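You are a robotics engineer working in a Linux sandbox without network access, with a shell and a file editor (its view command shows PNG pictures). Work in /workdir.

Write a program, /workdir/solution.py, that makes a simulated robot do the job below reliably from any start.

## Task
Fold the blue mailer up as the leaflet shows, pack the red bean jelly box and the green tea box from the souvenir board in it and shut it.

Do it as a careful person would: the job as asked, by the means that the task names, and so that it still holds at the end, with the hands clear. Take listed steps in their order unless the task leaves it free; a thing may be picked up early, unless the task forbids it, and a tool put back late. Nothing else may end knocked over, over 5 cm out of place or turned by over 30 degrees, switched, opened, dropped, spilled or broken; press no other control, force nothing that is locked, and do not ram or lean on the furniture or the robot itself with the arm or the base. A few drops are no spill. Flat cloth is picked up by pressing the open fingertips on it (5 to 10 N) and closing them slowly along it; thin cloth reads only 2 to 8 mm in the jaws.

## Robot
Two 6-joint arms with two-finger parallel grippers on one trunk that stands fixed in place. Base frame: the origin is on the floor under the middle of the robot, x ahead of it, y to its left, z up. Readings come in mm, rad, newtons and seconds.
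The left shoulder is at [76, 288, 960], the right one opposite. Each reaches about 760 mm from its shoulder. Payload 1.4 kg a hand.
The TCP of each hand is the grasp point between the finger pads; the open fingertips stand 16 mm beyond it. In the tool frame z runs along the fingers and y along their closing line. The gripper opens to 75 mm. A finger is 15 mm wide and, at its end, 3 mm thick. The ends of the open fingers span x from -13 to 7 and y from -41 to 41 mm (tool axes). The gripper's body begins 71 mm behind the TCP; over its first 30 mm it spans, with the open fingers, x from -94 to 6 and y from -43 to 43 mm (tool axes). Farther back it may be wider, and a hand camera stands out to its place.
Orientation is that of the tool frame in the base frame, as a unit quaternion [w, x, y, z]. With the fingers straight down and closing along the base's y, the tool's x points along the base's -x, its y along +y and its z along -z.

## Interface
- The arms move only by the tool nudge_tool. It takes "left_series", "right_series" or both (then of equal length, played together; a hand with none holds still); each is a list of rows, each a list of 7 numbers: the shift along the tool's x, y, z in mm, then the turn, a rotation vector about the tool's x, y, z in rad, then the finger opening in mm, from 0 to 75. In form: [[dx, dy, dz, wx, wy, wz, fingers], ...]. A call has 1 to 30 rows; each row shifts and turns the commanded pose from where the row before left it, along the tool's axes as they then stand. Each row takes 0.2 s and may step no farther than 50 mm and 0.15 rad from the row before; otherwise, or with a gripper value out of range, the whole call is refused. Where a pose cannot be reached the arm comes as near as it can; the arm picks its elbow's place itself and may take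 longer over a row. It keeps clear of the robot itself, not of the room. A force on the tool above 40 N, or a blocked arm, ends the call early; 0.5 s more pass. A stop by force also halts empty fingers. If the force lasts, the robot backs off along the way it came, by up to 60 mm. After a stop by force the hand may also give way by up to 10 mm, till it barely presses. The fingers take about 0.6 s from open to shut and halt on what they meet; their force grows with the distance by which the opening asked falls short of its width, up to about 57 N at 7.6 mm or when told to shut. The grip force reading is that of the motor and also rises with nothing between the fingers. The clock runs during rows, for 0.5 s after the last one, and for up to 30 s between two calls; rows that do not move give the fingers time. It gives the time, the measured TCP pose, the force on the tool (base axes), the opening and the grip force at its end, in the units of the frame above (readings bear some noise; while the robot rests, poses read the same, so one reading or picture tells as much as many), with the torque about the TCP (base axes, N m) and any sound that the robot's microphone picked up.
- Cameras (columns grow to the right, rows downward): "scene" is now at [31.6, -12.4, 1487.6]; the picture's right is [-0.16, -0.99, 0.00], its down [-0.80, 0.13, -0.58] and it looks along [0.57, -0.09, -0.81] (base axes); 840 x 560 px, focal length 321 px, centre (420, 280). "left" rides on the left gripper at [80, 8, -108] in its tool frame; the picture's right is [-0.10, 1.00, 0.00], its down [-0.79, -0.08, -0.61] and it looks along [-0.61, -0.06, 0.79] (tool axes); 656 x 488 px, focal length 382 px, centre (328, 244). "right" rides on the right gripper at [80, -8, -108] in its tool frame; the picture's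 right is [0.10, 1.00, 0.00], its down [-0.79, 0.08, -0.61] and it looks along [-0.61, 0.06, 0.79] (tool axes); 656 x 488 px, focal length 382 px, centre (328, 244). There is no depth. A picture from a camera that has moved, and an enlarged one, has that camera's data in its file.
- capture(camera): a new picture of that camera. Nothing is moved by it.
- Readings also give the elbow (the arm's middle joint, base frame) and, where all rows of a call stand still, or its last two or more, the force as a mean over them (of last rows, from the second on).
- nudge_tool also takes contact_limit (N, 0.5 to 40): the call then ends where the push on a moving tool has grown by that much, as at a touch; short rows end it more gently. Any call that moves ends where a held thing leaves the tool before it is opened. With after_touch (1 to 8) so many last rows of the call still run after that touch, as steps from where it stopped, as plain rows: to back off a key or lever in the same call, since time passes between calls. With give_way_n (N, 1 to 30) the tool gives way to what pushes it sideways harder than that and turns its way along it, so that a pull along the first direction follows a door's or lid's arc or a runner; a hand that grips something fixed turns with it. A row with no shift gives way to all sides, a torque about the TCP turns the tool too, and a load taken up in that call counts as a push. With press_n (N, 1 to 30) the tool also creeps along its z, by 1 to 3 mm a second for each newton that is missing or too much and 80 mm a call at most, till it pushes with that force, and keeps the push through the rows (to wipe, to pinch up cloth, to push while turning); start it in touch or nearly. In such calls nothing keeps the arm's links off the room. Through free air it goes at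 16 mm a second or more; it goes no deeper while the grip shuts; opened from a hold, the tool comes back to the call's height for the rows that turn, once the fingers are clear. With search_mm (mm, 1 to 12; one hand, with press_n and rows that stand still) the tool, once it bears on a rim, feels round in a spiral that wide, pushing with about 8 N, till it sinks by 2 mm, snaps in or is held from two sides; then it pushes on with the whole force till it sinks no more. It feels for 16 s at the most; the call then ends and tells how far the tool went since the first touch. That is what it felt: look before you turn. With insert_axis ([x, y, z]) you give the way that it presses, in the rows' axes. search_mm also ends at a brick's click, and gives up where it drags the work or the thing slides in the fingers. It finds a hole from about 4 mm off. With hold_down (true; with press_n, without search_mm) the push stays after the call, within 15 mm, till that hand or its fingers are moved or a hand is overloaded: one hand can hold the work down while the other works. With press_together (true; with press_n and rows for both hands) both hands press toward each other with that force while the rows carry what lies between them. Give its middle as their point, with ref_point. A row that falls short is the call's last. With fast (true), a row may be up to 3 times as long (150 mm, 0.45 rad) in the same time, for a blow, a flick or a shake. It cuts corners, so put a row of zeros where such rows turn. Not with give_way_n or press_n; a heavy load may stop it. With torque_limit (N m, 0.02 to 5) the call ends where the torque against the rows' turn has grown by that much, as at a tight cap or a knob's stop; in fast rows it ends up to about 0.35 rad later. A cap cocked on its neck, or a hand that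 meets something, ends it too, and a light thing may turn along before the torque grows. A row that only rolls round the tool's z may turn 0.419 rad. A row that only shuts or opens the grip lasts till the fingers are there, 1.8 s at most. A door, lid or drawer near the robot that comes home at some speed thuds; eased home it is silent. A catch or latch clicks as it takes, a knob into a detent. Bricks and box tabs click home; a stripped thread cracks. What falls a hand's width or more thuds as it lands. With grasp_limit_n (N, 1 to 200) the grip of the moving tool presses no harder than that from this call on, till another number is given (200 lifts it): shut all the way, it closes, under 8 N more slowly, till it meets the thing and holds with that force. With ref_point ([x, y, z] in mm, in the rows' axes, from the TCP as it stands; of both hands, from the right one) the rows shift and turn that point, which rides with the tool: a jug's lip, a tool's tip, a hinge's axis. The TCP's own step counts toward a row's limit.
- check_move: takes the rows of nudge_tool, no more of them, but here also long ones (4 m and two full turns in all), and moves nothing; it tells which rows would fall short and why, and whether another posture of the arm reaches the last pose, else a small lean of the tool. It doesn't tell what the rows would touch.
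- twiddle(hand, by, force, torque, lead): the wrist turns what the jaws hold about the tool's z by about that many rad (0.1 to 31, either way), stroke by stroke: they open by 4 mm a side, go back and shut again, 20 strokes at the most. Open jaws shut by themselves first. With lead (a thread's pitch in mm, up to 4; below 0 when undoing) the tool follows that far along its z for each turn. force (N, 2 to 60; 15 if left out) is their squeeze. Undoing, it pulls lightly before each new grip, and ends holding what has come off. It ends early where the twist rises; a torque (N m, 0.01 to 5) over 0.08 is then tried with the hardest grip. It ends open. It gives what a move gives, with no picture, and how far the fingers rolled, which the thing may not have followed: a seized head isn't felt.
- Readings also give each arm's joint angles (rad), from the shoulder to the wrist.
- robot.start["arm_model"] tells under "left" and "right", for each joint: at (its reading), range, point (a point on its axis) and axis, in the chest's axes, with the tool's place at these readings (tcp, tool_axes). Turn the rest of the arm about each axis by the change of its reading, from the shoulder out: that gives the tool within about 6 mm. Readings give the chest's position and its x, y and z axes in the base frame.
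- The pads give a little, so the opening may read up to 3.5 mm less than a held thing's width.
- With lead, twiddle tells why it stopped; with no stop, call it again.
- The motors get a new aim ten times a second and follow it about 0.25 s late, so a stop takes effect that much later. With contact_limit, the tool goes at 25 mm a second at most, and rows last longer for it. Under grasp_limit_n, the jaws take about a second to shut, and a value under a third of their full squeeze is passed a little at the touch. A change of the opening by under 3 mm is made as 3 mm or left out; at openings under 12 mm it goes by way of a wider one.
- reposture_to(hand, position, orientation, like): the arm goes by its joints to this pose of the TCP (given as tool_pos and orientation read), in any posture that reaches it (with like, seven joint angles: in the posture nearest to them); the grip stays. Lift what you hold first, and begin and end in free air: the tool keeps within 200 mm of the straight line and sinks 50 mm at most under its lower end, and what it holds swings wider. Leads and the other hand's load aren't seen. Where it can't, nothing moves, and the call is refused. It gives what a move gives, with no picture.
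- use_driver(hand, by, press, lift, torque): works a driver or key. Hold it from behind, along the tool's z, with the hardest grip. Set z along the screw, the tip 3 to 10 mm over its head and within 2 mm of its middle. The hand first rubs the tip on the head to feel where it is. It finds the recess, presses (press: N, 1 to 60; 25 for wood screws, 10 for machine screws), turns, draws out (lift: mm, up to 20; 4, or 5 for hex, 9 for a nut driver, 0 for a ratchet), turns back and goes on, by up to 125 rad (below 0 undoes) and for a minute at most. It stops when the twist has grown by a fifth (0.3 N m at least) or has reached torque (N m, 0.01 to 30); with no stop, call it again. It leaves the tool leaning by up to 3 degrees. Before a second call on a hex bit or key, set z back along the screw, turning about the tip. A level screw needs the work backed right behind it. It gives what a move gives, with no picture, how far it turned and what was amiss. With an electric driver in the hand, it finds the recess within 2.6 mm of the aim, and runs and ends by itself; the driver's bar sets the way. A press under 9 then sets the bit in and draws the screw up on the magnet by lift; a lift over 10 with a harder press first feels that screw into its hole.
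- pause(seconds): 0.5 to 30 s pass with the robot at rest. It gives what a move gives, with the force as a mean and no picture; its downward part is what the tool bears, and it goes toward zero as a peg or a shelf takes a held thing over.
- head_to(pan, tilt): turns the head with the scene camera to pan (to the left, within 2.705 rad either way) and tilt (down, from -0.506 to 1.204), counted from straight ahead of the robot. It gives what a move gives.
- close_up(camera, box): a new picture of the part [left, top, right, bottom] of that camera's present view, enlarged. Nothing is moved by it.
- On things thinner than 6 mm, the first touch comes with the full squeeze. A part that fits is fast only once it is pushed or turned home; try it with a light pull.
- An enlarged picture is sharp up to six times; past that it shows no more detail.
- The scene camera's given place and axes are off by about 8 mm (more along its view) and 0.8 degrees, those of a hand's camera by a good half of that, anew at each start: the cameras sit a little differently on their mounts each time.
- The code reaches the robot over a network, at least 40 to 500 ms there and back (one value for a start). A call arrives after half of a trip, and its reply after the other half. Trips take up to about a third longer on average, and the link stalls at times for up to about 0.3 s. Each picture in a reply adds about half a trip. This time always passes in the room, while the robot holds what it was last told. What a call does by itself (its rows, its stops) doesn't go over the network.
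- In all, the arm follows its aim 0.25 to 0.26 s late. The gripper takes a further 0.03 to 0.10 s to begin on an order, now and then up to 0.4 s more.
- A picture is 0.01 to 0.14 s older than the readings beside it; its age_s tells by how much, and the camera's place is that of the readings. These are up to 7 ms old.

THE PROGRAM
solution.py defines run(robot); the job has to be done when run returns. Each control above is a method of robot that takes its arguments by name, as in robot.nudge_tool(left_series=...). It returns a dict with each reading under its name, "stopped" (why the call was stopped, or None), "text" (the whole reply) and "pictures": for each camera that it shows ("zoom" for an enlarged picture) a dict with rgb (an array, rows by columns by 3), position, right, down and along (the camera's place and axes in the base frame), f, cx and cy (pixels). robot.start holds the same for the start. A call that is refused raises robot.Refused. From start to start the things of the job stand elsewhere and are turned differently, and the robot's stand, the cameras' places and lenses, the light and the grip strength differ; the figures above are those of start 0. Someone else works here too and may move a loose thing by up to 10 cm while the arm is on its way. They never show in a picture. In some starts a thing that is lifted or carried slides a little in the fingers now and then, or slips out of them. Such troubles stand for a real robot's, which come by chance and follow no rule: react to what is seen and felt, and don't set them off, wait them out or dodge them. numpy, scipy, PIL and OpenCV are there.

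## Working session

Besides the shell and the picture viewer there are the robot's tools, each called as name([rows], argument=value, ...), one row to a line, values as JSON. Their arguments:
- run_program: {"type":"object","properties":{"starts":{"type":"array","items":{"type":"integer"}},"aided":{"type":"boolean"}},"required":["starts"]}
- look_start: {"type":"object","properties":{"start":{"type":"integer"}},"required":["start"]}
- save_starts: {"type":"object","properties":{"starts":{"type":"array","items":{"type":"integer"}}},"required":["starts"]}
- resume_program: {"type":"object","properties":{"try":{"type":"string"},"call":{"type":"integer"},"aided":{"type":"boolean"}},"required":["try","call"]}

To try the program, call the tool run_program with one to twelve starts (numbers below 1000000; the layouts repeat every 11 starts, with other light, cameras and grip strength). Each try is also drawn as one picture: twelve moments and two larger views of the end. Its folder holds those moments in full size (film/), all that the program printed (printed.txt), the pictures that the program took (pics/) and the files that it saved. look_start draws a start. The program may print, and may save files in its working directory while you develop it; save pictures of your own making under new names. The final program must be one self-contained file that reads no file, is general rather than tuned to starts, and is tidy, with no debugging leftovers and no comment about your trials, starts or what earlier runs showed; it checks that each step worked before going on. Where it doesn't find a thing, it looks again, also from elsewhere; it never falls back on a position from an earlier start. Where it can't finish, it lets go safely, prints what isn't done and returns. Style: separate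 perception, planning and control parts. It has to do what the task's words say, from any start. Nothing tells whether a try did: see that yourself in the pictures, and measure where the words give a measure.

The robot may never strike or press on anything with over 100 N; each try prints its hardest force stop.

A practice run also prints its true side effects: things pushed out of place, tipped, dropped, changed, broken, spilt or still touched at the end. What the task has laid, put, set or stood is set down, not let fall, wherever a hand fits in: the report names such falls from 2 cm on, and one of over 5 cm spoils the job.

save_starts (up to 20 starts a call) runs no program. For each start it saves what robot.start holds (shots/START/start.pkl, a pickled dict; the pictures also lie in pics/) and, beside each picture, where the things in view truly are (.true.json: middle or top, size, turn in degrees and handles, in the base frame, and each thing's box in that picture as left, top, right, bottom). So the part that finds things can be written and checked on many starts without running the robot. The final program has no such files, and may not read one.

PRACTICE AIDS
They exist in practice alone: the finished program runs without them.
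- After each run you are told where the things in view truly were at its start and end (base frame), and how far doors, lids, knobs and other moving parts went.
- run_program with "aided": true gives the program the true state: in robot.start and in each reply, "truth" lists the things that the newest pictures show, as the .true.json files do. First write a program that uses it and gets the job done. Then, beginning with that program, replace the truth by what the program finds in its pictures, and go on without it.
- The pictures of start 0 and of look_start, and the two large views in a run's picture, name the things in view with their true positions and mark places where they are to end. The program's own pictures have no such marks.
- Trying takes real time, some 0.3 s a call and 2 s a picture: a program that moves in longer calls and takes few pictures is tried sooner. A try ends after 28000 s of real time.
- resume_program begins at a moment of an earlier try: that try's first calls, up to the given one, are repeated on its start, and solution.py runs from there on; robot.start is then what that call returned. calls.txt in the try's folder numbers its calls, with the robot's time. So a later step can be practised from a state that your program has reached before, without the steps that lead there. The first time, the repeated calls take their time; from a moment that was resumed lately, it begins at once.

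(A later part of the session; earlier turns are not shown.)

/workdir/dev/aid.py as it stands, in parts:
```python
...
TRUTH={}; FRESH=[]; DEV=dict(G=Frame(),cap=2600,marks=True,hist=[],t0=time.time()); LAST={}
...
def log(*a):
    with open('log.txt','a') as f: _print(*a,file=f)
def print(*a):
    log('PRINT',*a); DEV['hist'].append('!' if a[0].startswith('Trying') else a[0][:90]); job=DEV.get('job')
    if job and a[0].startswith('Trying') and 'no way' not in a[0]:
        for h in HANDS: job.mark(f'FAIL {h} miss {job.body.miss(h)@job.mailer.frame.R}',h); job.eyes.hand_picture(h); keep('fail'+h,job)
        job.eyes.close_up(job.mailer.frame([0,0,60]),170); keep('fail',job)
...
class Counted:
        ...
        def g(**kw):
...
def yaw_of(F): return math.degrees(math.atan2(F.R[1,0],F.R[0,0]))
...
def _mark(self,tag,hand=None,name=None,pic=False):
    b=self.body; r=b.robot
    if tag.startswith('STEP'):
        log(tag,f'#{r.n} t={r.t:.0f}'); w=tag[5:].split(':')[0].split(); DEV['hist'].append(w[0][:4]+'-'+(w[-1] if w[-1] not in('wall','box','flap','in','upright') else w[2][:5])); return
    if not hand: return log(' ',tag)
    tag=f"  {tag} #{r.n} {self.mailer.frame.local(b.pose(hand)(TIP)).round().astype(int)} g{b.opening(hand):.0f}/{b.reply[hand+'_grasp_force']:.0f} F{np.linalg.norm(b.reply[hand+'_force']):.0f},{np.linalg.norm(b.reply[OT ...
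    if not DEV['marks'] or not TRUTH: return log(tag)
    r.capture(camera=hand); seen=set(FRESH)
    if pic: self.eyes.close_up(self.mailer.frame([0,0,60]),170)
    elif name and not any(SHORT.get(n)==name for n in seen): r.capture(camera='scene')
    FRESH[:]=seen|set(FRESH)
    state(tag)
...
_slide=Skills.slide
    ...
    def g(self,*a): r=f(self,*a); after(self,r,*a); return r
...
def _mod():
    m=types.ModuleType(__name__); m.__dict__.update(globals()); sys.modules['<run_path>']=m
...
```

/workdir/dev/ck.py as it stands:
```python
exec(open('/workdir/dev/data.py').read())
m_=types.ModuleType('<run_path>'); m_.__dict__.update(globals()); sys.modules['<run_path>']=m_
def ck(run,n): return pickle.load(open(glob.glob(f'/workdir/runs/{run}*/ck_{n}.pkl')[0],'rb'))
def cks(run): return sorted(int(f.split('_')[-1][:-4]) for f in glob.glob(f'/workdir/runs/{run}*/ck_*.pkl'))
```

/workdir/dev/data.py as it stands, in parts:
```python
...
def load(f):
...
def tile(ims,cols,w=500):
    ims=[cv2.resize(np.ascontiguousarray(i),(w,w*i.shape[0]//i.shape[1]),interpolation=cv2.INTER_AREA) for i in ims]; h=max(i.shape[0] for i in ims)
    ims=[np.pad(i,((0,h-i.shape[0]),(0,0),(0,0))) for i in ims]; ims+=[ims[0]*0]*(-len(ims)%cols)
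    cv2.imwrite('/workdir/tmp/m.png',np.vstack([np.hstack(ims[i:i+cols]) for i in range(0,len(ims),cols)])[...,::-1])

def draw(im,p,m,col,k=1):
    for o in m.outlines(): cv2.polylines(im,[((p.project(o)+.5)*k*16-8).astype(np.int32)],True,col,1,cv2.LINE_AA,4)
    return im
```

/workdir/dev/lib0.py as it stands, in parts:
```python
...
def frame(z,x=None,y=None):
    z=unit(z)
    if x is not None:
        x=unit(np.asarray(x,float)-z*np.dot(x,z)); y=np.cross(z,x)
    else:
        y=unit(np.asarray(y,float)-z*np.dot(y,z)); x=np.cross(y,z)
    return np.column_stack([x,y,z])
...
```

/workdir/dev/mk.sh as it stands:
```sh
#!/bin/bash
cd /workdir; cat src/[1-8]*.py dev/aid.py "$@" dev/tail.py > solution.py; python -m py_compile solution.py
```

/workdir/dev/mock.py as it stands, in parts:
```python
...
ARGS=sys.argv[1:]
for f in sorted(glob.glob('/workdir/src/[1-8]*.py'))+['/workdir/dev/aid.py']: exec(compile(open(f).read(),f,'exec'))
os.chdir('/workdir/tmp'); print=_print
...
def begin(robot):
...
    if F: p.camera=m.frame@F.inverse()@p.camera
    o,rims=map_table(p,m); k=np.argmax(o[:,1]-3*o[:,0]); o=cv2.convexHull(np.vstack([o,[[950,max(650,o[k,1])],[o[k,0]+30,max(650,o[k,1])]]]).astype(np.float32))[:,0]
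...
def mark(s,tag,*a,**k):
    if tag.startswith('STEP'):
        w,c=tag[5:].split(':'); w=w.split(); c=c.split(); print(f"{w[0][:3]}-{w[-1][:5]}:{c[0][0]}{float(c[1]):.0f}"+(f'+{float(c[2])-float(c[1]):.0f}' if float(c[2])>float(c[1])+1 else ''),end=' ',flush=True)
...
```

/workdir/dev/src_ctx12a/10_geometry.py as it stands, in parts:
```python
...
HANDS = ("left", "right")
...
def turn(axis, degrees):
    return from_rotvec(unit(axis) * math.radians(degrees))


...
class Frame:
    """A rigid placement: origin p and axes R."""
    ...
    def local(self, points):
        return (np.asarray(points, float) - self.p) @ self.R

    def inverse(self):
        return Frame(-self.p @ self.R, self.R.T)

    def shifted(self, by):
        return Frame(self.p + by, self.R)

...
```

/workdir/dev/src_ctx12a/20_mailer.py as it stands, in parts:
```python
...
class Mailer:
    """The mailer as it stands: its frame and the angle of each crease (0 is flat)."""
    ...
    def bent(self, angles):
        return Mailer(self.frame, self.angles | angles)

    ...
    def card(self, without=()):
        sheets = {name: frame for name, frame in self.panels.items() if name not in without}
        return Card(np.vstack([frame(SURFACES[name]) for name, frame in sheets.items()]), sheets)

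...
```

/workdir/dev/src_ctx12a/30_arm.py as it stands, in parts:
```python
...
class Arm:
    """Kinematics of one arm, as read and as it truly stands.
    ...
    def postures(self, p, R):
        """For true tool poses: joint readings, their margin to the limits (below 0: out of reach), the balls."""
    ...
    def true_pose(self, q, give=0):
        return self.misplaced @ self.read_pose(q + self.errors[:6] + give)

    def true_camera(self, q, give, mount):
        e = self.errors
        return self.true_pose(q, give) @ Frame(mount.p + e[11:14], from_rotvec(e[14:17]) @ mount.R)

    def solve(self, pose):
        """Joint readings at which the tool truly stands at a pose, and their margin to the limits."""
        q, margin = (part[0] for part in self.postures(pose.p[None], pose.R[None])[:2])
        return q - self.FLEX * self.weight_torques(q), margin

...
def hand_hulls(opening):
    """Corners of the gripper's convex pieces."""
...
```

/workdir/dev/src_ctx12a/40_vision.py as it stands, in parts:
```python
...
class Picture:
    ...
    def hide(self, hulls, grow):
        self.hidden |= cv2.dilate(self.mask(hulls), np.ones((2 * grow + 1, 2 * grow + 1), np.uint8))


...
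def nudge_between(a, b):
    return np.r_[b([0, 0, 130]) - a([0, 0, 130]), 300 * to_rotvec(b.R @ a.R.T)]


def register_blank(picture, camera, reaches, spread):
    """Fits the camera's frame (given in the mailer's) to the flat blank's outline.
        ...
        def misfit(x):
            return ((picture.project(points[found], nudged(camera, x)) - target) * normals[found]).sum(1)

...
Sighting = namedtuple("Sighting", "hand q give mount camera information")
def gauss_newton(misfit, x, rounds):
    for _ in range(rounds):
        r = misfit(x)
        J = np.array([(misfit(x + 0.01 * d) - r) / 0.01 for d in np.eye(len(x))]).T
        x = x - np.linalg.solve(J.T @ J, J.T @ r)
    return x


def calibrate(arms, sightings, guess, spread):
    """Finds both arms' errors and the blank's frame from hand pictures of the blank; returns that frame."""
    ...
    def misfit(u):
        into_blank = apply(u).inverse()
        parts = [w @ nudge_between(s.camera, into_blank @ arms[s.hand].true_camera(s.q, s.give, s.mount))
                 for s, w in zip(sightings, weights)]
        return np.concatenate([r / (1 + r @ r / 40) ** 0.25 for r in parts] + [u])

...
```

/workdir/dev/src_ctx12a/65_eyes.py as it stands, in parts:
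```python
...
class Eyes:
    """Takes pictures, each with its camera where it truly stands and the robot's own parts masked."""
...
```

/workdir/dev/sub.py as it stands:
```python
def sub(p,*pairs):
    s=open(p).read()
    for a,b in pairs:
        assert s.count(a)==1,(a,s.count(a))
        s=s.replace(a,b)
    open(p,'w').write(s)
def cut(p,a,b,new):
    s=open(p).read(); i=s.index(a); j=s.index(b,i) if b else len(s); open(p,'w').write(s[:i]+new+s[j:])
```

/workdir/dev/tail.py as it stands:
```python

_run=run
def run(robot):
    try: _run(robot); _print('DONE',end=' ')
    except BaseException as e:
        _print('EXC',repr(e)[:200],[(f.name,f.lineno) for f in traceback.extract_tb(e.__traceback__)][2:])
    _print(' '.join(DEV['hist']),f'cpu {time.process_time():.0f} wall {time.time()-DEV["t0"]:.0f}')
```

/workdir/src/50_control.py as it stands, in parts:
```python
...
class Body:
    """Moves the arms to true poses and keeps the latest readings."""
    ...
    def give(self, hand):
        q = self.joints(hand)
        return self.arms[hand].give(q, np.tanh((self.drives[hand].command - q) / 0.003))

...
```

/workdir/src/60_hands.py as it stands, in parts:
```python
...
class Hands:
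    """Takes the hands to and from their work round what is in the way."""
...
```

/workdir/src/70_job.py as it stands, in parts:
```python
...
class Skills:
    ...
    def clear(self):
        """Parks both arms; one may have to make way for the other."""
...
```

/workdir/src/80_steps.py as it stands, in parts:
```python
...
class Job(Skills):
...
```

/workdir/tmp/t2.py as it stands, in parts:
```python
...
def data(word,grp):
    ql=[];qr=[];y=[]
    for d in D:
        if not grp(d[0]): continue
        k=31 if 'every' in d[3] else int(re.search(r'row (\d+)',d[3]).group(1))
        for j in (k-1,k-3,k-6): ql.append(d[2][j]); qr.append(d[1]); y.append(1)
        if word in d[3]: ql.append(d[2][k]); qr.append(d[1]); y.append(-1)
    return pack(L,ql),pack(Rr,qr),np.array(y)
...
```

```bash
cd /workdir; cat runs/084_start31/log.txt | cut -c1-170; cat > dev/fail.py <<'E'
exec(open('/workdir/dev/data.py').read())
F=sorted(glob.glob(f'/workdir/runs/{sys.argv[1]}*/fail*.pkl'),key=lambda f:f[-8:]); k=int(sys.argv[2]) if len(sys.argv)>2 else 0
tile([(255*(load(f)['raw']/255)**.7).astype(np.uint8) for f in F[3*k:3*k+3]],3,560)
E
python dev/fail.py 084_start31
```

```text
STEP roll the side wall R: right 2.0 2.0 #835 t=1530
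  drift [376.5 201.4 751.4]
  r #849 [205 -22  65] g0/38 F5,12 bearL=90 fearL=90 fearR=93 front=89 gw=45 gx=519 gy=17 gz=763 innerL=96 lid=3 outerL=90 outerR=41 rw=45 rx=589 ry=-51 rz=763 topL=83 x=
  r #852 [135 -21 118] g20/0 F1,13 innerR=3 outerR=79 topR=4 wingR=-7
  r #855 [100 -22 116] g45/0 F8,13 innerR=12 outerR=90 topR=14
  r #857 [ 81 -20 100] g62/0 F12,12 innerR=14 topR=38
  r #859 [ 69 -19  74] g72/0 F6,12 bearR=90 topR=60
PRINT Trying the right hand is held up
  FAIL left miss [ 1.2 -1.8 -2.5] #863 [-89 -24  67] g0/38 F13,22 innerR=12 topR=68
  FAIL right miss [-1.4 -0.5 18.6] #865 [ 69 -20  67] g69/0 F22,13 
```

View /workdir/tmp/m.png

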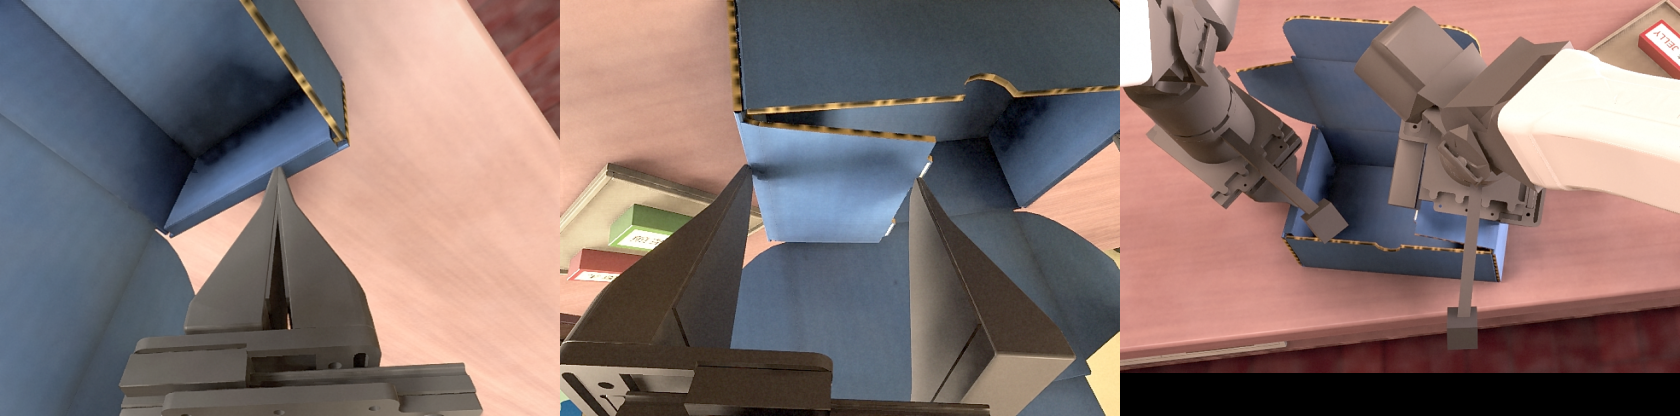

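```bash
cd /workdir && grep READY runs/083_start*/log.txt | cut -c10-120; cat > dev/fail.py <<'E'
exec(open('/workdir/dev/data.py').read())
F=sorted(glob.glob(f'/workdir/runs/{sys.argv[1]}*/fail*.pkl'),key=lambda f:f[-8:]); k=int(sys.argv[2]) if len(sys.argv)>2 else 0; ims=[]
for f in F[3*k:3*k+3]:
    d=load(f); im=(255*(d['raw']/255)**.7).astype(np.uint8); m=d['seen']
    if d['true']: m=m.bent(d['true'].angles)
    ims.append(draw(im,d['p'],m,(255,255,0)))
tile(ims,3,560)
E
python dev/fail.py 084_start31; cat src/40_vision.py | sed -n 60,143p
```

```text
start22/log.txt:READY [5.7 4.9 4.8] [0. 0. 0.] 0.92 100.6
start23/log.txt:READY [-3.2  1.6  2.3] [ 0. -0.  0.] 0.64 103.2
start24/log.txt:READY [1.8 3.7 4. ] [-0. -0.  0.] 0.37 80.8
start25/log.txt:READY [15.2  2.8  1.5] [-0.3  0.5  0. ] 0.54 102.0
start26/log.txt:READY [ 7.7  1.5 -1.4] [0.2 0.  0. ] 0.22 91.9
start27/log.txt:READY [-2.8 -0.9  3.1] [-0.  -0.1  0. ] -0.06 106.8
start28/log.txt:READY [3.2 9.4 3.4] [ 0.  -0.2  0. ] 1.26 99.7
start29/log.txt:READY [-6.7 10.3  4.9] [0. 0. 0.] 0.82 86.8
start30/log.txt:READY [2.1 0.1 0.7] [0.1 0.1 0. ] -0.13 98.5
start31/log.txt:READY [-1.5  3.3  4.9] [0. 0. 0.] 0.61 90.2
start32/log.txt:READY [-2.4 10.7  4.6] [-0.1 -0.1  0. ] 1.16 87.7
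    rows = np.arange(len(best))
    a, b, c = step[rows, best - 1], step[rows, best], step[rows, best + 1]
    return s[best] + 0.25 * np.clip((a - c) / np.minimum(a - 2 * b + c, -1e-6), -2, 2), good[rows, best]


def nudged(camera, x):
    """The camera shifted by x[:3] and turned by x[3:] / 300 about a point as far ahead as its fingertips."""
    return camera.turned(from_rotvec(x[3:] / 300), camera([0, 0, 130])).shifted(x[:3])


def nudge_between(a, b):
    return np.r_[b([0, 0, 130]) - a([0, 0, 130]), 300 * to_rotvec(b.R @ a.R.T)]


def register_blank(picture, camera, reaches, spread):
    """Fits the camera's frame (given in the mailer's) to the flat blank's outline.

    Returns that frame, the information matrix of the fit and the share of the visible outline that was found.
    """
    edges = EDGES[EDGES[:, 5] == 0]
    points = np.c_[edges[:, 1:3], np.full(len(edges), CARD)]
    outward = np.c_[edges[:, 3:5], np.zeros(len(edges))]
    grid = picture.project([(x, y, CARD) for x in range(-80, 81, 10) for y in range(-110, 220, 10)], camera)
    grid = grid[picture.shows(grid)]
    if len(grid) < 20:
        return camera, np.zeros((6, 6)), 0
    level = np.median(blueness(sample(picture.rgb, grid)))
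    prior = np.diag(1 / np.repeat(spread, 3) ** 2)
    x = np.zeros(6)
    for reach in reaches:
        now = nudged(camera, x)
        uv = picture.project(points, now)
        along = picture.project(points + np.cross(Z, outward), now) - uv
        normals = along[:, ::-1] * [-1, 1] / (np.linalg.norm(along, axis=1, keepdims=True) + 1e-9)
        normals *= np.sign(((picture.project(points + outward, now) - uv) * normals).sum(1, keepdims=True))
        offset, found = find_edges(picture, uv, normals, reach, level)
        visible = picture.shows(uv) & (now.local(points)[:, 2] > 30)
        found &= now.local(points)[:, 2] > 30
        target = (uv + normals * offset[:, None])[found]

        def misfit(x):
            return ((picture.project(points[found], nudged(camera, x)) - target) * normals[found]).sum(1)

        for _ in range(3):
            r = misfit(x)
            J = np.array([(misfit(x + 0.1 * d) - r) / 0.1 for d in np.eye(6)]).T
            weight = (1 + (4 * r / reach) ** 2) ** -1.5 / (3 * (reach / 4) ** 2)
            information = J.T @ (J * weight[:, None])
            x -= np.linalg.solve(information + prior, J.T @ (weight * r) + prior @ x)
    return nudged(camera, x), information, (np.abs(r) < 1.5).sum() / max(visible.sum(), 40)


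Sighting = namedtuple("Sighting", "hand q give mount camera information")


def gauss_newton(misfit, x, rounds):
    for _ in range(rounds):
        r = misfit(x)
        J = np.array([(misfit(x + 0.01 * d) - r) / 0.01 for d in np.eye(len(x))]).T
        x = x - np.linalg.solve(J.T @ J, J.T @ r)
    return x


def calibrate(arms, sightings, guess, spread):
    """Finds both arms' errors and the blank's frame from hand pictures of the blank; returns that frame."""
    count = len(Arm.ERROR_SPREAD)
    weights = [np.linalg.cholesky(np.linalg.inv(np.linalg.inv(s.information + 1e-4 * np.eye(6)) + 0.3 * np.eye(6))).T
               for s in sightings]

    def apply(u):
        for k, arm in enumerate(arms.values()):
            arm.set_errors(u[4 + k * count:4 + (k + 1) * count] * Arm.ERROR_SPREAD)
        return Frame(guess.p + u[:3] * spread[:3], turn(Z, u[3] * spread[3]) @ guess.R)

    def misfit(u):
        into_blank = apply(u).inverse()
        parts = [w @ nudge_between(s.camera, into_blank @ arms[s.hand].true_camera(s.q, s.give, s.mount))
                 for s, w in zip(sightings, weights)]
        return np.concatenate([r / (1 + r @ r / 40) ** 0.25 for r in parts] + [u])

    start = np.concatenate([np.zeros(4)] + [arm.errors / Arm.ERROR_SPREAD for arm in arms.values()])
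    return apply(gauss_newton(misfit, start, 3))
```

View /workdir/tmp/m.png

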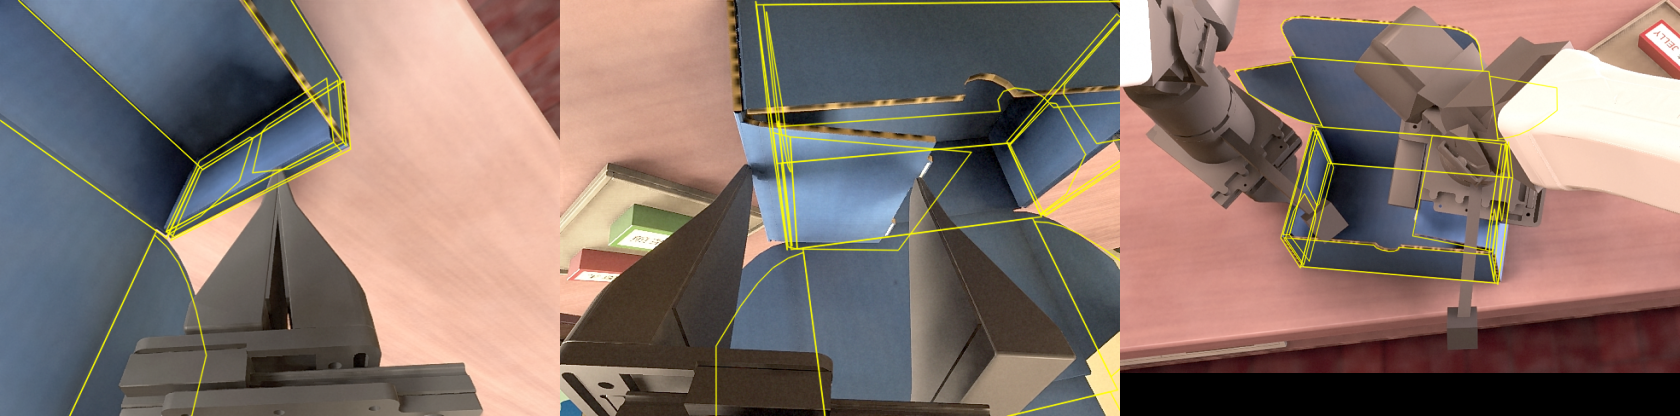

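```bash
cd /workdir && ls runs/083_start31/pics | wc -l; ls runs/083_start31/pics | grep png | head -32 | tr '\n' ' '; cat runs/083_start31/pics/016_right.json | tr -d ' \n'; echo; cat > /tmp/a.py <<'E'
exec(open('/workdir/dev/ck.py').read())
for s in range(22,33):
    run=f'083_start{s}'; job,T,G=ck(run,cks(run)[0])
    for h in HANDS: print(s,h[0],job.body.arms[h].errors/Arm.ERROR_SPREAD)
E
python /tmp/a.py
```

```text
500
000_left.png 000_right.png 000_scene.png 003_scene.png 004_zoom.png 005_zoom.png 007_left.png 010_left.png 012_left.png 015_left.png 017_left.png 020_left.png 022_left.png 026_left.png 028_left.png 031_left.png 037_right.png 039_right.png 042_right.png 046_right.png 048_right.png 051_right.png 053_right.png 056_right.png 059_zoom.png 060_scene.png 061_scene.png 062_zoom.png 063_zoom.png 064_scene.png 065_zoom.png 066_zoom.png 
22 l [ 0.8  0.2 -0.1 -0.4 -0.3 -1.4 -0.3  0.6  0.4  0.3 -1.8 -1.2  0.1  1.   0.8 -0.3 -0.3]
22 r [ 1.  -0.1 -0.3  0.1 -0.6 -0.1  1.2  0.5  0.3  0.1 -1.   0.9  0.4 -0.2 -0.1  0.8 -0.2]
23 l [-0.1 -0.2  0.4  0.9  0.7 -1.9  1.2  0.1 -0.2 -0.1 -1.   0.4 -1.2  0.2 -0.5  0.  -0.1]
23 r [ 1.4 -0.2 -0.4 -0.1 -1.8  0.7 -0.4  0.6 -0.4  0.1 -1.   0.1 -0.4 -0.3  0.9  0.4  0.1]
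24 l [-0.2 -0.1  0.2 -0.7  0.9  0.2 -0.6 -0.1  0.8 -0.1 -1.2 -0.4  0.   1.6 -0.8 -0.8 -0.1]
24 r [ 0.1 -0.2 -0.2  1.2  0.2  0.8  2.5  0.3  0.1 -0.6 -0.6 -2.   0.8  1.2  1.1 -1.3 -0.1]
25 l [ 0.2 -0.7 -0.  -1.2  0.5  0.9 -0.6 -0.4  0.1 -0.1 -0.3  0.7 -0.8  0.6  0.4  0.5  0.2]
25 r [ 0.8  0.5  0.4 -1.7 -0.6 -1.7  0.4  1.   1.3 -0.2 -1.7  1.5 -0.2 -1.1  0.3  0.3 -0.3]
26 l [ 0.6 -0.3  0.2 -0.6 -0.4 -0.2 -0.   0.2 -0.1 -0.1 -0.7  0.3  1.1  0.6 -0.4  1.2 -0.3]
26 r [ 0.1 -0.2  0.  -0.9  0.1 -0.1 -1.9 -0.2  1.8 -0.5 -1.1 -0.2  0.9 -0.7 -0.9  0.6 -0.2]
27 l [-0.5 -0.6  0.1  0.4  0.8 -1.5  0.5 -0.2  0.1 -0.  -0.2  0.6  0.5 -1.2  0.5 -1.1 -0.4]
27 r [-0.2 -0.3  0.1  1.1  0.   0.6  1.2  0.  -0.1 -0.3 -1.   1.1 -0.7 -0.4 -1.  -0.5  0.1]
28 l [ 1.1 -0.1  0.2  0.4  0.   0.3  1.   0.2  0.2 -0.1 -1.2 -0.7 -0.   0.8  1.1  0.5 -0. ]
28 r [ 1.4 -0.3  0.1 -0.9 -0.5 -0.7  0.5  0.7  0.5 -0.2 -1.   1.2  0.7 -0.5  0.1  1.  -0.3]
29 l [ 0.2 -0.3  0.4  0.   1.5 -0.1 -0.2  0.1  0.5 -0.5 -0.9  0.8  0.8 -0.2 -0.1 -0.2 -0.3]
29 r [ 1.2 -0.   0.3  1.1 -0.8  1.7  2.4  1.1  0.1 -0.  -1.5  0.4  0.4 -0.8  0.4  0.4  0.1]
30 l [ 0.2  0.1 -0.  -0.7  0.  -2.6 -0.6  0.5 -0.1 -0.1 -1.1 -0.4 -0.   0.6 -1.3  0.3 -0.5]
30 r [-0.   0.2  0.2  0.5  0.3 -0.6  1.2  0.2 -0.6 -0.3 -2.1 -0.4  0.1 -0.7 -0.  -0.3 -0.1]
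31 l [ 0.3 -0.4  0.1  1.6  0.3 -0.8  2.4  0.2 -0.4  0.3 -0.6 -0.  -0.2 -0.1 -0.6  0.5 -0.2]
31 r [-0.1  0.2 -0.3 -0.8 -0.1  1.1 -1.3 -1.1 -0.2 -0.1 -1.1 -0.5  0.6  0.8 -0.1 -0.6  0.1]
32 l [ 0.8 -0.   0.2  0.3  0.6  2.   0.4  0.   0.4  0.  -1.3  0.3 -0.3 -0.3  0.1  0.3  0.2]
32 r [ 1.2 -0.1  0.1  0.2 -0.1 -0.   1.3  1.1  0.2 -0.2 -1.5  1.8 -0.1 -1.3  0.4  0.1 -0.1]cat: runs/083_start31/pics/016_right.json: No such file or directory
```

```bash
cd /workdir && cat runs/083_start31/pics/037_right.json | tr -d ' \n'; echo; sed -n 1,58p src/40_vision.py
```

```text
{"position":[231.6,15.2,934.7],"right":[-0.9141,0.4055,0.0127],"down":[0.1583,0.3277,0.9314],"along":[0.3736,0.8533,-0.3637],"f":381.9,"cx":328.0,"cy":244.0,"age_s":0.037}
# ---------------------------------------------------------------------------
# Perception
# ---------------------------------------------------------------------------
class Picture:
    def __init__(self, shot):
        self.rgb = cv2.GaussianBlur(shot["rgb"].astype(np.float32), (0, 0), 0.8)
        axes = Rotation.from_matrix(np.column_stack([shot["right"], shot["down"], shot["along"]])).as_matrix()
        self.camera = Frame(shot["position"], axes)
        self.f = shot["f"]
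        self.centre = np.array([shot["cx"], shot["cy"]]) - 0.5
        self.hidden = np.zeros(self.rgb.shape[:2], np.uint8)

    def project(self, points, camera=None):
        d = (camera or self.camera).local(points)
        return self.centre + self.f * d[..., :2] / np.maximum(d[..., 2:], 1)

    def holds(self, uv):
        h, w = self.hidden.shape
        return (uv[..., 0] > 1) & (uv[..., 0] < w - 2) & (uv[..., 1] > 1) & (uv[..., 1] < h - 2)

    def shows(self, uv):
        return self.holds(uv) & (sample(self.hidden, uv) == 0)

    def mask(self, hulls):
        mask = np.zeros_like(self.hidden)
        for hull in hulls:
            if self.camera.local(hull)[:, 2].max() > 1:
                cv2.fillConvexPoly(mask, cv2.convexHull(self.project(hull).round().astype(np.int32)), 255)
        return mask

    def hide(self, hulls, grow):
        self.hidden |= cv2.dilate(self.mask(hulls), np.ones((2 * grow + 1, 2 * grow + 1), np.uint8))


def sample(image, uv):
    if not uv.size:
        return np.zeros(uv.shape[:-1] + image.shape[2:])
    flat = uv.reshape(len(uv), -1, 2).astype(np.float32)
    values = cv2.remap(image, flat, None, cv2.INTER_LINEAR, borderMode=cv2.BORDER_REPLICATE)
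    return values.reshape(uv.shape[:-1] + image.shape[2:])


def blueness(rgb):
    return (rgb[..., 2] - rgb[..., 0]) / (rgb[..., 2] + rgb[..., 0] + 20)


def find_edges(picture, uv, normals, reach, level):
    """How far along each normal (pixels) the blue card ends, and where such an end was found."""
    s = np.arange(-reach - 4, reach + 2.01, 0.5)
    lines = uv[:, None] + normals[:, None] * s[None, :, None]
    rgb, seen = sample(picture.rgb, lines), picture.shows(lines)
    blue, total = rgb[..., 2] - rgb[..., 0], rgb[..., 2] + rgb[..., 0] + 20
    step = blue[:, 6:-6] - blue[:, 10:-2]
    drop = step / total[:, :-12]
    good = (blue[:, :-12] / total[:, :-12] > level - 0.12) & seen[:, :-12] & seen[:, 12:] & seen[:, 8:-4] & (drop > 0.04)
    good[:, 1:-1] &= (step[:, 1:-1] >= step[:, :-2]) & (step[:, 1:-1] >= step[:, 2:])
    good[:, [0, -1]] = False
    s = s[8:-4]
```

```bash
cd /workdir && cat > dev/cal.py <<'E'
exec(open('/workdir/dev/ck.py').read())
def shot(f):
    j=json.load(open(f[:-3]+'json')); j['rgb']=cv2.imread(f)[...,::-1].copy(); return j
def mounts(start):
    st=pickle.load(open(f'/workdir/shots/{start%11}/start.pkl','rb')); M={}
    for h in HANDS:
        w,x,y,z=st[h+'_orientation']; M[h]=Frame(st[h+'_tool_pos'],Rotation.from_quat([x,y,z,w]).as_matrix()).inverse()@Picture(st['pictures'][h]).camera
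    return M
def hand_pic(f,job,M,grip=75):
    h=f.split('_')[-1][:-4]; s=shot(f); p=Picture(s); p.raw=s['rgb']; read=p.camera@M[h].inverse(); q=ARMS[h].postures(read.p[None],read.R[None])[0][0]
    arm=job.body.arms[h]; give=arm.give(q,0); p.camera=arm.true_camera(q,give,M[h]); p.hide([arm.true_pose(q,give)(hull) for hull in hand_hulls(grip)[:9]],10)
    return h,q,give,p
def sightings(run):
    job,T,G=ck(run,cks(run)[0]); M=mounts(int(run.split('start')[1])); F=sorted(glob.glob(f'/workdir/runs/{run}/pics/*.png'))[3:]; S=[]; began=False
    for f in F:
        if 'left' in f or 'right' in f:
            began=True; h,q,give,p=hand_pic(f,job,M)
            c,inf,share=register_blank(p,job.mailer.frame.inverse()@p.camera,(30,20,12,8,5,3,3),np.array([8.,15]))
            S.append((Sighting(h,q,give,M[h],c,inf),share,p))
        elif began: break
    return job,S
E
cat > /tmp/a.py <<'E'
exec(open('/workdir/dev/cal.py').read())
job,S=sightings('083_start31'); ims=[]
for s,share,p in S:
    print(s.hand[0],np.degrees(s.q).round(),f'{share:.2f}',nudge_between(s.camera,job.mailer.frame.inverse()@p.camera),np.sqrt(np.diag(np.linalg.inv(s.information+1e-4*np.eye(6)))))
    if s.hand=='right': ims.append(draw(p.raw,p,Mailer(job.mailer.frame),(255,255,0)))
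tile(ims,4,400)
E
OMP_NUM_THREADS=1 python /tmp/a.py
```

```text
l [-21.   1. 122.  36.   1.  -2.] 0.97 [0.3 0.1 0.4 0.3 0.4 0.2] [0.4 0.3 0.4 0.6 0.5 0.3]
l [-57.  13. 106.  69.  37. -61.] 0.92 [ 0.1  0.6 -0.6 -0.2  0.6  0.1] [0.4 0.4 0.5 0.4 0.4 0.4]
l [-42. -22. 139.  48.  38. -96.] 0.92 [-0.4  1.7 -0.9  1.4 -0.5  1.9] [0.9 0.4 0.5 0.4 0.5 0.7]
l [  14.   29.  106.   44.  -20. -105.] 0.90 [0.3 0.9 0.  0.1 0.7 0.2] [0.6 0.3 0.3 0.7 1.1 0.5]
l [-16.  53.  67.  69.  37. -59.] 0.95 [ 0.4  0.5 -0.5 -2.1  0.4 -0.9] [0.3 0.3 0.3 0.5 0.6 0.4]
l [ 48. -12. 136.  35. -38.   4.] 0.96 [-0.4  0.3 -0.8  1.1  0.6 -0.1] [0.4 0.3 0.6 0.6 0.5 0.3]
l [ 62.  48.  94.  64. -55. -41.] 0.99 [-1.2 -0.3 -1.  -0.6 -0.1  0.7] [0.7 0.3 0.6 0.5 1.6 0.4]
l [ 10.  38.  86.  67. -39.  97.] 0.98 [ 1.9  0.8 -0.2 -1.  -0.2 -0.8] [0.5 0.7 0.3 0.5 0.7 0.9]
l [ 31.  22. 122.  18. -39. 108.] 0.90 [-0.5 -0.   0.3  1.7  0.8  0.5] [0.3 0.2 0.3 0.3 0.3 0.4]
l [-54.  40. 109.  75.  40. 109.] 0.98 [ 1.7  0.3 -0.9 -0.  -0.5 -1.1] [0.4 0.4 0.7 0.9 0.6 0.4]
r [62. 31. 90. 28.  3.  2.] 0.92 [ 7.5  2.1 -6.8  0.2 -0.1 -2.4] [0.3 0.2 0.4 0.3 0.3 0.3]
r [  65.   46.   68.   49.  -20. -102.] 0.97 [ 7.2  1.  -5.8  0.3 -0.9 -1.8] [0.3 0.5 0.3 1.  0.6 0.2]
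r [  46.   17.  120.   -3.   22. -105.] 0.94 [ 9.1  2.2 -6.1  0.1 -0.  -3.2] [0.2 0.5 0.5 0.8 0.4 0.2]
r [43. 53. 85. -6. 39. 81.] 0.91 [10.5  3.7 -7.9 -1.1 -0.1 -3.5] [0.3 0.2 0.5 0.5 0.4 0.3]
r [ 43.  28. 132. -24.  25.  92.] 0.91 [ 8.4  1.6 -6.1 -0.1 -0.5 -4.3] [0.3 0.4 0.5 0.4 0.4 0.4]
r [ 70.  23. 117.  -5. -20. 100.] 0.90 [ 7.7  2.2 -6.1  0.1 -0.1 -3.1] [0.4 0.4 0.7 0.5 0.4 0.4]
r [ 69.  56.  40.  73. -14.  85.] 0.90 [ 7.8  4.  -6.5 -0.8 -0.7 -3.1] [0.4 0.2 0.4 0.4 0.4 0.3]
r [28. 72. 51. 52. 70. 93.] 0.96 [ 9.5  2.6 -8.3  0.  -0.5 -3.4] [0.2 0.2 0.4 0.3 0.4 0.2]
```

```bash
cd /workdir && cat > /tmp/e.py <<'E'
exec(open('/workdir/dev/sub.py').read())
sub('src/40_vision.py',
('''        x = x - np.linalg.solve(J.T @ J, J.T @ r)
    return x''','''        step = np.linalg.solve(J.T @ J, J.T @ r)
        x = min((x - share * step for share in (1, 0.7, 0.5)), key=lambda x: np.linalg.norm(misfit(x)))
        if np.abs(step).max() < 0.03:
            break
    return x'''),('gauss_newton(misfit, start, 3)','gauss_newton(misfit, start, 10)'))
E
python /tmp/e.py; cat > /tmp/a.py <<'E'
exec(open('/workdir/dev/cal.py').read())
ALL={}
for st in range(22,33):
    job,S=sightings(f'083_start{st}'); S=[s for s,share,p in S if share>.5]; arms=job.body.arms; F=job.mailer.frame; ALL[st]=(F.p,F.R,[(s.hand,s.q,s.give,s.mount.p,s.mount.R,s.camera.p,s.camera.R,s.information) for s in S])
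    def res(F): return ' '.join(f"{h[0]}{len(r)} {np.linalg.norm(r.mean(0)[:3]):.1f}/{np.sqrt((r[:,:3]**2).sum(1).mean()):.1f}" for h in HANDS for r in [np.array([nudge_between(s.camera,F.inverse()@arms[h].true_camera(s.q,s.give,s.mount)) for s in S if s.hand==h])])
    a=res(F); t=time.process_time(); F2=calibrate(arms,S,F.shifted([6,-5,7]),np.array([8,8,8,1])); print(st,a,'->',res(F2),F2.p-F.p,round(time.process_time()-t,1))
pickle.dump(ALL,open('tmp/sight.pkl','wb'))
E
OMP_NUM_THREADS=1 python /tmp/a.py
```

```text
22 l10 0.5/1.5 r10 0.6/1.4 -> l10 0.3/1.4 r10 0.3/1.2 [6.4 0.3 1.6] 0.6
23 l10 1.8/2.4 r10 1.9/2.4 -> l10 0.1/1.3 r10 0.3/1.3 [5.5 4.  2.7] 0.4
24 l10 0.8/1.4 r10 0.8/1.9 -> l10 0.1/1.1 r10 0.2/1.6 [5.3 5.7 2.8] 0.5
25 l9 0.4/1.3 r10 0.7/2.9 -> l9 0.1/1.1 r10 0.7/2.9 [9.2 3.1 0.5] 0.4
26 l10 0.3/1.3 r10 15.7/15.8 -> l10 0.1/1.2 r10 0.2/0.9 [8.4 4.8 2.4] 0.5
27 l9 1.2/1.7 r10 0.6/1.9 -> l9 0.3/1.2 r10 0.3/1.8 [3.3 8.4 4.2] 0.6
28 l10 0.4/1.3 r9 0.3/1.7 -> l10 0.2/1.2 r9 0.2/1.5 [3.8 0.9 1.8] 0.4
29 l10 0.3/1.2 r10 0.5/1.7 -> l10 0.1/1.1 r10 0.0/1.5 [3.1 1.6 2.5] 0.6
30 l10 1.8/2.0 r10 1.4/2.0 -> l10 0.1/0.8 r10 0.2/1.3 [6.  3.  3.4] 0.5
31 l10 0.7/1.4 r8 11.1/11.2 -> l10 0.2/1.0 r8 0.1/0.9 [1.4 3.2 0.8] 0.4
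32 l10 0.4/1.3 r10 0.4/1.6 -> l10 0.1/1.1 r10 0.1/1.2 [4.9 0.3 1.3] 0.5
```

```bash
cd /workdir && python - <<'E'
exec(open('/workdir/dev/sub.py').read())
sub('dev/aid.py',("if not DEV['marks'] or not TRUTH: return log(tag)","if not (DEV['marks'] or 'FAIL' in tag) or not TRUTH: return log(tag)"))
E
cat dev/mock.py; (OMP_NUM_THREADS=1 python dev/mock.py 0 1 2 3 4 5 > /tmp/m0.txt 2>&1 &  OMP_NUM_THREADS=1 python dev/mock.py 6 7 8 9 10 > /tmp/m1.txt 2>&1; wait); cat /tmp/m0.txt /tmp/m1.txt | cut -c1-900
```

```text
# kinematic dry run of the whole job: python dev/mock.py start...
import sys,os,time,glob,json,pickle,traceback
ARGS=sys.argv[1:]
for f in sorted(glob.glob('/workdir/src/[1-8]*.py'))+['/workdir/dev/aid.py']: exec(compile(open(f).read(),f,'exec'))
os.chdir('/workdir/tmp'); print=_print
class Mock:
    class Refused(Exception): pass
    def __init__(s,n):
        s.start=pickle.load(open(f'/workdir/shots/{n}/start.pkl','rb')); s.r=dict(s.start); s.arms={h:Arm(h) for h in HANDS}; s.t=0; s.n=0
        for t in json.load(open(f'/workdir/shots/{n}/pics/000_scene.true.json'))['things']: TRUTH[t['name'].replace('blue mailer ','')]=t
    def nudge_tool(s,**k):
        s.n+=1; s.t+=0.7+0.2*max(len(k.get(h+'_series',[])) for h in HANDS); s.r=dict(s.r,stopped=None)
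        for h,a in s.arms.items():
            P=a.read_pose(a.joints(s.r)); assert len(k.get(h+'_series',[]))<=30
            for r in k.get(h+'_series',[]):
                assert np.linalg.norm(r[:3])<=50 and np.linalg.norm(r[3:6])<=.15 and 0<=r[6]<=75,r
                P=P@Frame(r[:3],from_rotvec(r[3:6])); q,m,_=a.postures(P.p[None],P.R[None]); q=q[0]; z=a.side
                if m[0]<-0.02: print('  MOCK beyond limit',h,s.n,m,q)
                s.r[h+'_joint angles']=[-z*q[0],q[1],0,q[2],q[3],z*q[4]+math.pi/2,-z*q[5]]; s.r[h+'_grip_width']=max(r[6],2)
        return s.r
    def capture(s,**k): return s.r
    def pause(s,seconds): s.t+=seconds; return s.r
def begin(robot):
    b=Body(robot); e=Eyes(b); m=truth_mailer(); p=e.scene_picture(); F=spot_mailer(p,m,range(0,360,3))
    if F: p.camera=m.frame@F.inverse()@p.camera
    o,rims=map_table(p,m); k=np.argmax(o[:,1]-3*o[:,0]); o=cv2.convexHull(np.vstack([o,[[950,max(650,o[k,1])],[o[k,0]+30,max(650,o[k,1])]]]).astype(np.float32))[:,0]
    room=Room(m.frame.p[2],o); room.things=balls(rims+Z*8,0); job=Job(e,Hands(b,room),m); job.loose={n:true_good(n) for n in GOODS}; return job
def mark(s,tag,*a,**k):
    if tag.startswith('STEP'):
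        w,c=tag[5:].split(':'); w=w.split(); c=c.split(); print(f"{w[0][:3]}-{w[-1][:5]}:{c[0][0]}{float(c[1]):.0f}"+(f'+{float(c[2])-float(c[1]):.0f}' if float(c[2])>float(c[1])+1 else ''),end=' ',flush=True)
Skills.mark=mark; Job.look=lambda s:s.clear(); Job.look_for_goods=lambda s:0; Eyes.is_under_hand=lambda *a:True; Skills.check_held=lambda *a:0
def _s(s,g): print(f'({g.p[0]:.0f},{g.p[1]:.0f},{yaw_of(g):.0f})',end=' '); o=s.mailer.frame; ok=_slide(s,g); return ok
Skills.slide=_s
_pack=Skills.pack
def _p(s,route,good,x): _pack(s,route,good,x); s.packed[good.name]=s.loose.pop(good.name)._replace(frame=Frame(x,turn(Z,90))).corners()
Skills.pack=_p
Body.clicked=property(lambda s:True,lambda s,v:None); Body.miss=lambda s,h:np.zeros(3); TRIES=5
for n in ARGS:
    r=Mock(int(n)); t=time.time(); print('start',n,end=' ')
    try: begin(r).work(); print('ok',end=' ')
    except Exception as e: print('EXC',repr(e)[:200],[(f.name,f.lineno) for f in traceback.extract_tb(e.__traceback__)][1:])
    print(f'{r.n} calls {r.t:.0f}s cpu {time.time()-t:.0f}')
start 0 rai-front:l3 rai-tuck:linf EXC AttributeError("'list' object has no attribute 'p'") [('work', 185), ('attempt', 170), ('_s', 32)]
15 calls 32s cpu 1
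start 1 rai-front:l1 rai-tuck:linf EXC AttributeError("'list' object has no attribute 'p'") [('work', 185), ('attempt', 170), ('_s', 32)]
15 calls 31s cpu 1
start 2 rai-front:l0 rai-tuck:linf EXC AttributeError("'list' object has no attribute 'p'") [('work', 185), ('attempt', 170), ('_s', 32)]
15 calls 30s cpu 1
start 3 rai-front:r1 rai-tuck:r12 EXC AttributeError("'list' object has no attribute 'p'") [('work', 185), ('attempt', 170), ('_s', 32)]
15 calls 30s cpu 1
start 4 rai-front:r1 rai-tuck:linf EXC AttributeError("'list' object has no attribute 'p'") [('work', 185), ('attempt', 170), ('_s', 32)]
15 calls 29s cpu 1
start 5 rai-front:l2 rai-tuck:linf EXC AttributeError("'list' object has no attribute 'p'") [('work', 185), ('attempt', 170), ('_s', 32)]
15 calls 31s cpu 1
start 6 rai-front:l0 rai-tuck:l0 lif-lid:linf EXC AttributeError("'list' object has no attribute 'p'") [('work', 185), ('attempt', 170), ('_s', 32)]
28 calls 49s cpu 8
start 7 rai-fearL:l0 rai-front:linf EXC AttributeError("'list' object has no attribute 'p'") [('work', 185), ('attempt', 170), ('_s', 32)]
15 calls 26s cpu 1
start 8 rai-front:l8 rai-tuck:linf EXC AttributeError("'list' object has no attribute 'p'") [('work', 185), ('attempt', 170), ('_s', 32)]
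15 calls 29s cpu 1
start 9 rai-front:l1 rai-tuck:linf EXC AttributeError("'list' object has no attribute 'p'") [('work', 185), ('attempt', 170), ('_s', 32)]
15 calls 27s cpu 1
start 10 rai-front:l1 rai-tuck:linf EXC AttributeError("'list' object has no attribute 'p'") [('work', 185), ('attempt', 170), ('_s', 32)]
15 calls 30s cpu 1
```

```bash
cd /workdir && python - <<'E'
exec(open('/workdir/dev/sub.py').read())
sub('dev/mock.py',("def _s(s,g): print(f'({g.p[0]:.0f},{g.p[1]:.0f},{yaw_of(g):.0f})',end=' '); o=s.mailer.frame; ok=_slide(s,g); return ok",
"""def board_gap(m,way):
    t=TRUTH['souvenir board']; B=Frame(t.get('top',t.get('centre')),turn(Z,t['yaw'])); c=m.frame.local(m.card().points); c=c[c[:,2]<20]
    return min((np.abs(B.local(f(c))[:,:2])-np.array(t['size'][:2])/2).max(1).min() for f in way)
def _s(s,w): g=w[-1]; print(f'({g.p[0]:.0f},{g.p[1]:.0f},{yaw_of(g):.0f}|{board_gap(s.mailer,w):.0f})',end=' '); return _slide(s,w)"""),
("""print(f"{w[0][:3]}-{w[-1][:5]}:""","""float(c[2])>6 and print(f"{w[0][:3]}-{w[-1][:5]}:"""))
E
(OMP_NUM_THREADS=1 python dev/mock.py 0 1 2 3 4 5 > /tmp/m0.txt 2>&1 &  OMP_NUM_THREADS=1 python dev/mock.py 6 7 8 9 10 > /tmp/m1.txt 2>&1; wait); cat /tmp/m0.txt /tmp/m1.txt | cut -c1-700
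```

```text
start 0 rai-tuck:linf EXC KeyError('souvenir board') [('work', 185), ('attempt', 170), ('_s', 35), ('board_gap', 33)]
15 calls 32s cpu 1
start 1 rai-tuck:linf EXC KeyError('souvenir board') [('work', 185), ('attempt', 170), ('_s', 35), ('board_gap', 33)]
15 calls 31s cpu 1
start 2 rai-tuck:linf EXC KeyError('souvenir board') [('work', 185), ('attempt', 170), ('_s', 35), ('board_gap', 33)]
15 calls 30s cpu 1
start 3 rai-tuck:r12 (450,80,-28|71) lif-lid:l6 fol-wall:l7 fol-bearL:l9 (425,100,-89|103) ok 378 calls 930s cpu 20
start 4 rai-tuck:linf (450,80,-28|8) lif-lid:l6 fol-wall:l7 fol-bearL:l9 (425,100,-89|82) ok 377 calls 927s cpu 22
start 5 rai-tuck:linf (435,155,-28|190) fol-bearL:l29 (410,125,-89|127) ok 373 calls 926s cpu 20
start 6 lif-lid:linf EXC KeyError('souvenir board') [('work', 185), ('attempt', 170), ('_s', 35), ('board_gap', 33)]
28 calls 49s cpu 8
start 7 rai-front:linf (435,155,-28|33) fol-bearL:linf (440,250,-82|29) rai-R:r20 (410,275,-89|31) rol-R:r19 (410,175,-89|52) ok 407 calls 976s cpu 22
start 8 rai-front:l8 rai-tuck:linf (480,155,-28|72) lif-lid:l7 fol-wall:l6 fol-bearR:linf (440,200,-89|33) pac-box:r21 (450,145,-69|107) ok 387 calls 952s cpu 18
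start 9 rai-tuck:linf (405,280,-14|119) fol-wall:linf (405,255,-21|219) fol-bearL:linf (365,300,-89|126) rai-L:linf (410,225,-110|57) rai-R:r14 (395,250,-103|57) rol-R:r21 (380,225,-89|171) pac-box:r14 (390,195,-62|149) ok 430 calls 1052s cpu 35
start 10 rai-tuck:linf (435,230,-21|123) fol-bearL:linf (395,125,-96|-24) ok 372 calls 906s cpu 25
```

```bash
cd /workdir && python - <<'E'
exec(open('/workdir/dev/sub.py').read())
cut('dev/mock.py',"def begin(robot):","def mark(",'''def begin(robot):
    _mod(); job,T,G=pickle.load(open(min(glob.glob(f'/workdir/runs/083_start{22+int(n)}/ck_*.pkl'),key=lambda f:int(f.split('_')[-1][:-4])),'rb')); TRUTH.clear(); TRUTH.update(T); DEV['G']=G
    b=Body(robot); j=Job(Eyes(b),Hands(b,job.room),Mailer(job.mailer.frame)); j.loose=job.loose; return j
''')
sub('dev/mock.py',("B=Frame(t.get","B=DEV['G']@Frame(t.get"))
E
cat > dev/mockall.sh <<'E'
cd /workdir; (OMP_NUM_THREADS=1 python dev/mock.py 0 1 2 3 4 5 > /tmp/m0.txt 2>&1 &  OMP_NUM_THREADS=1 python dev/mock.py 6 7 8 9 10 > /tmp/m1.txt 2>&1; wait); cat /tmp/m0.txt /tmp/m1.txt | cut -c1-700
E
bash dev/mockall.sh
```

```text
start 0 rai-tuck:linf (465,130,-28|48) lif-lid:l7 fol-bearR:linf (425,125,-89|49) ok 376 calls 935s cpu 21
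start 1 rai-tuck:linf (420,155,-28|9) fol-bearL:l32 (410,100,-89|19) ok 371 calls 923s cpu 20
start 2 rai-tuck:linf (420,180,-21|23) fol-bearL:linf (395,150,-89|18) ok 375 calls 921s cpu 21
start 3 rai-tuck:linf (465,105,-28|78) fol-bearR:linf (425,100,-96|112) tuc-in:l7 ok 377 calls 927s cpu 20
start 4 rai-tuck:linf (465,130,-28|-2) lif-lid:l7 fol-bearR:linf (425,100,-89|95) ok 375 calls 938s cpu 19
start 5 rai-tuck:linf (420,155,-28|23) fol-bearL:l32 (410,125,-89|17) ok 373 calls 929s cpu 21
start 6 lif-lid:linf (420,180,-21|28) fol-bearL:linf (395,250,-96|18) rai-R:r7 pac-box:linf (405,120,-62|34) ok 390 calls 964s cpu 29
start 7 rai-front:linf (435,180,-28|47) lif-lid:l6 fol-bearL:l18 (410,275,-89|30) rol-L:l16 (440,250,-75|29) rai-R:r12 (410,275,-89|29) rol-R:r19 (410,175,-89|47) ok 420 calls 1012s cpu 23
start 8 rai-front:linf (480,130,-28|56) lif-lid:l7 fol-bearR:linf (425,225,-89|60) pac-box:linf (450,120,-69|82) ok 399 calls 977s cpu 19
start 9 rai-tuck:linf (390,280,-28|22) lif-lid:l7 fol-wall:l6 fol-bearL:linf (365,275,-89|18) rai-L:linf (395,200,-110|29) rai-R:r22 (380,250,-103|30) rol-R:r11 (395,225,-89|49) pac-box:linf (390,195,-62|42) ok 417 calls 1031s cpu 27
start 10 rai-tuck:linf (420,230,-21|5) fol-bearL:linf (410,125,-96|16) tuc-in:l6 ok 372 calls 908s cpu 25
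```

```bash
cd /workdir && printf "TRIES=5\nDEV['marks']=False\n" > dev/e44.py && dev/mk.sh dev/e44.py
```

```text
(no output)
```

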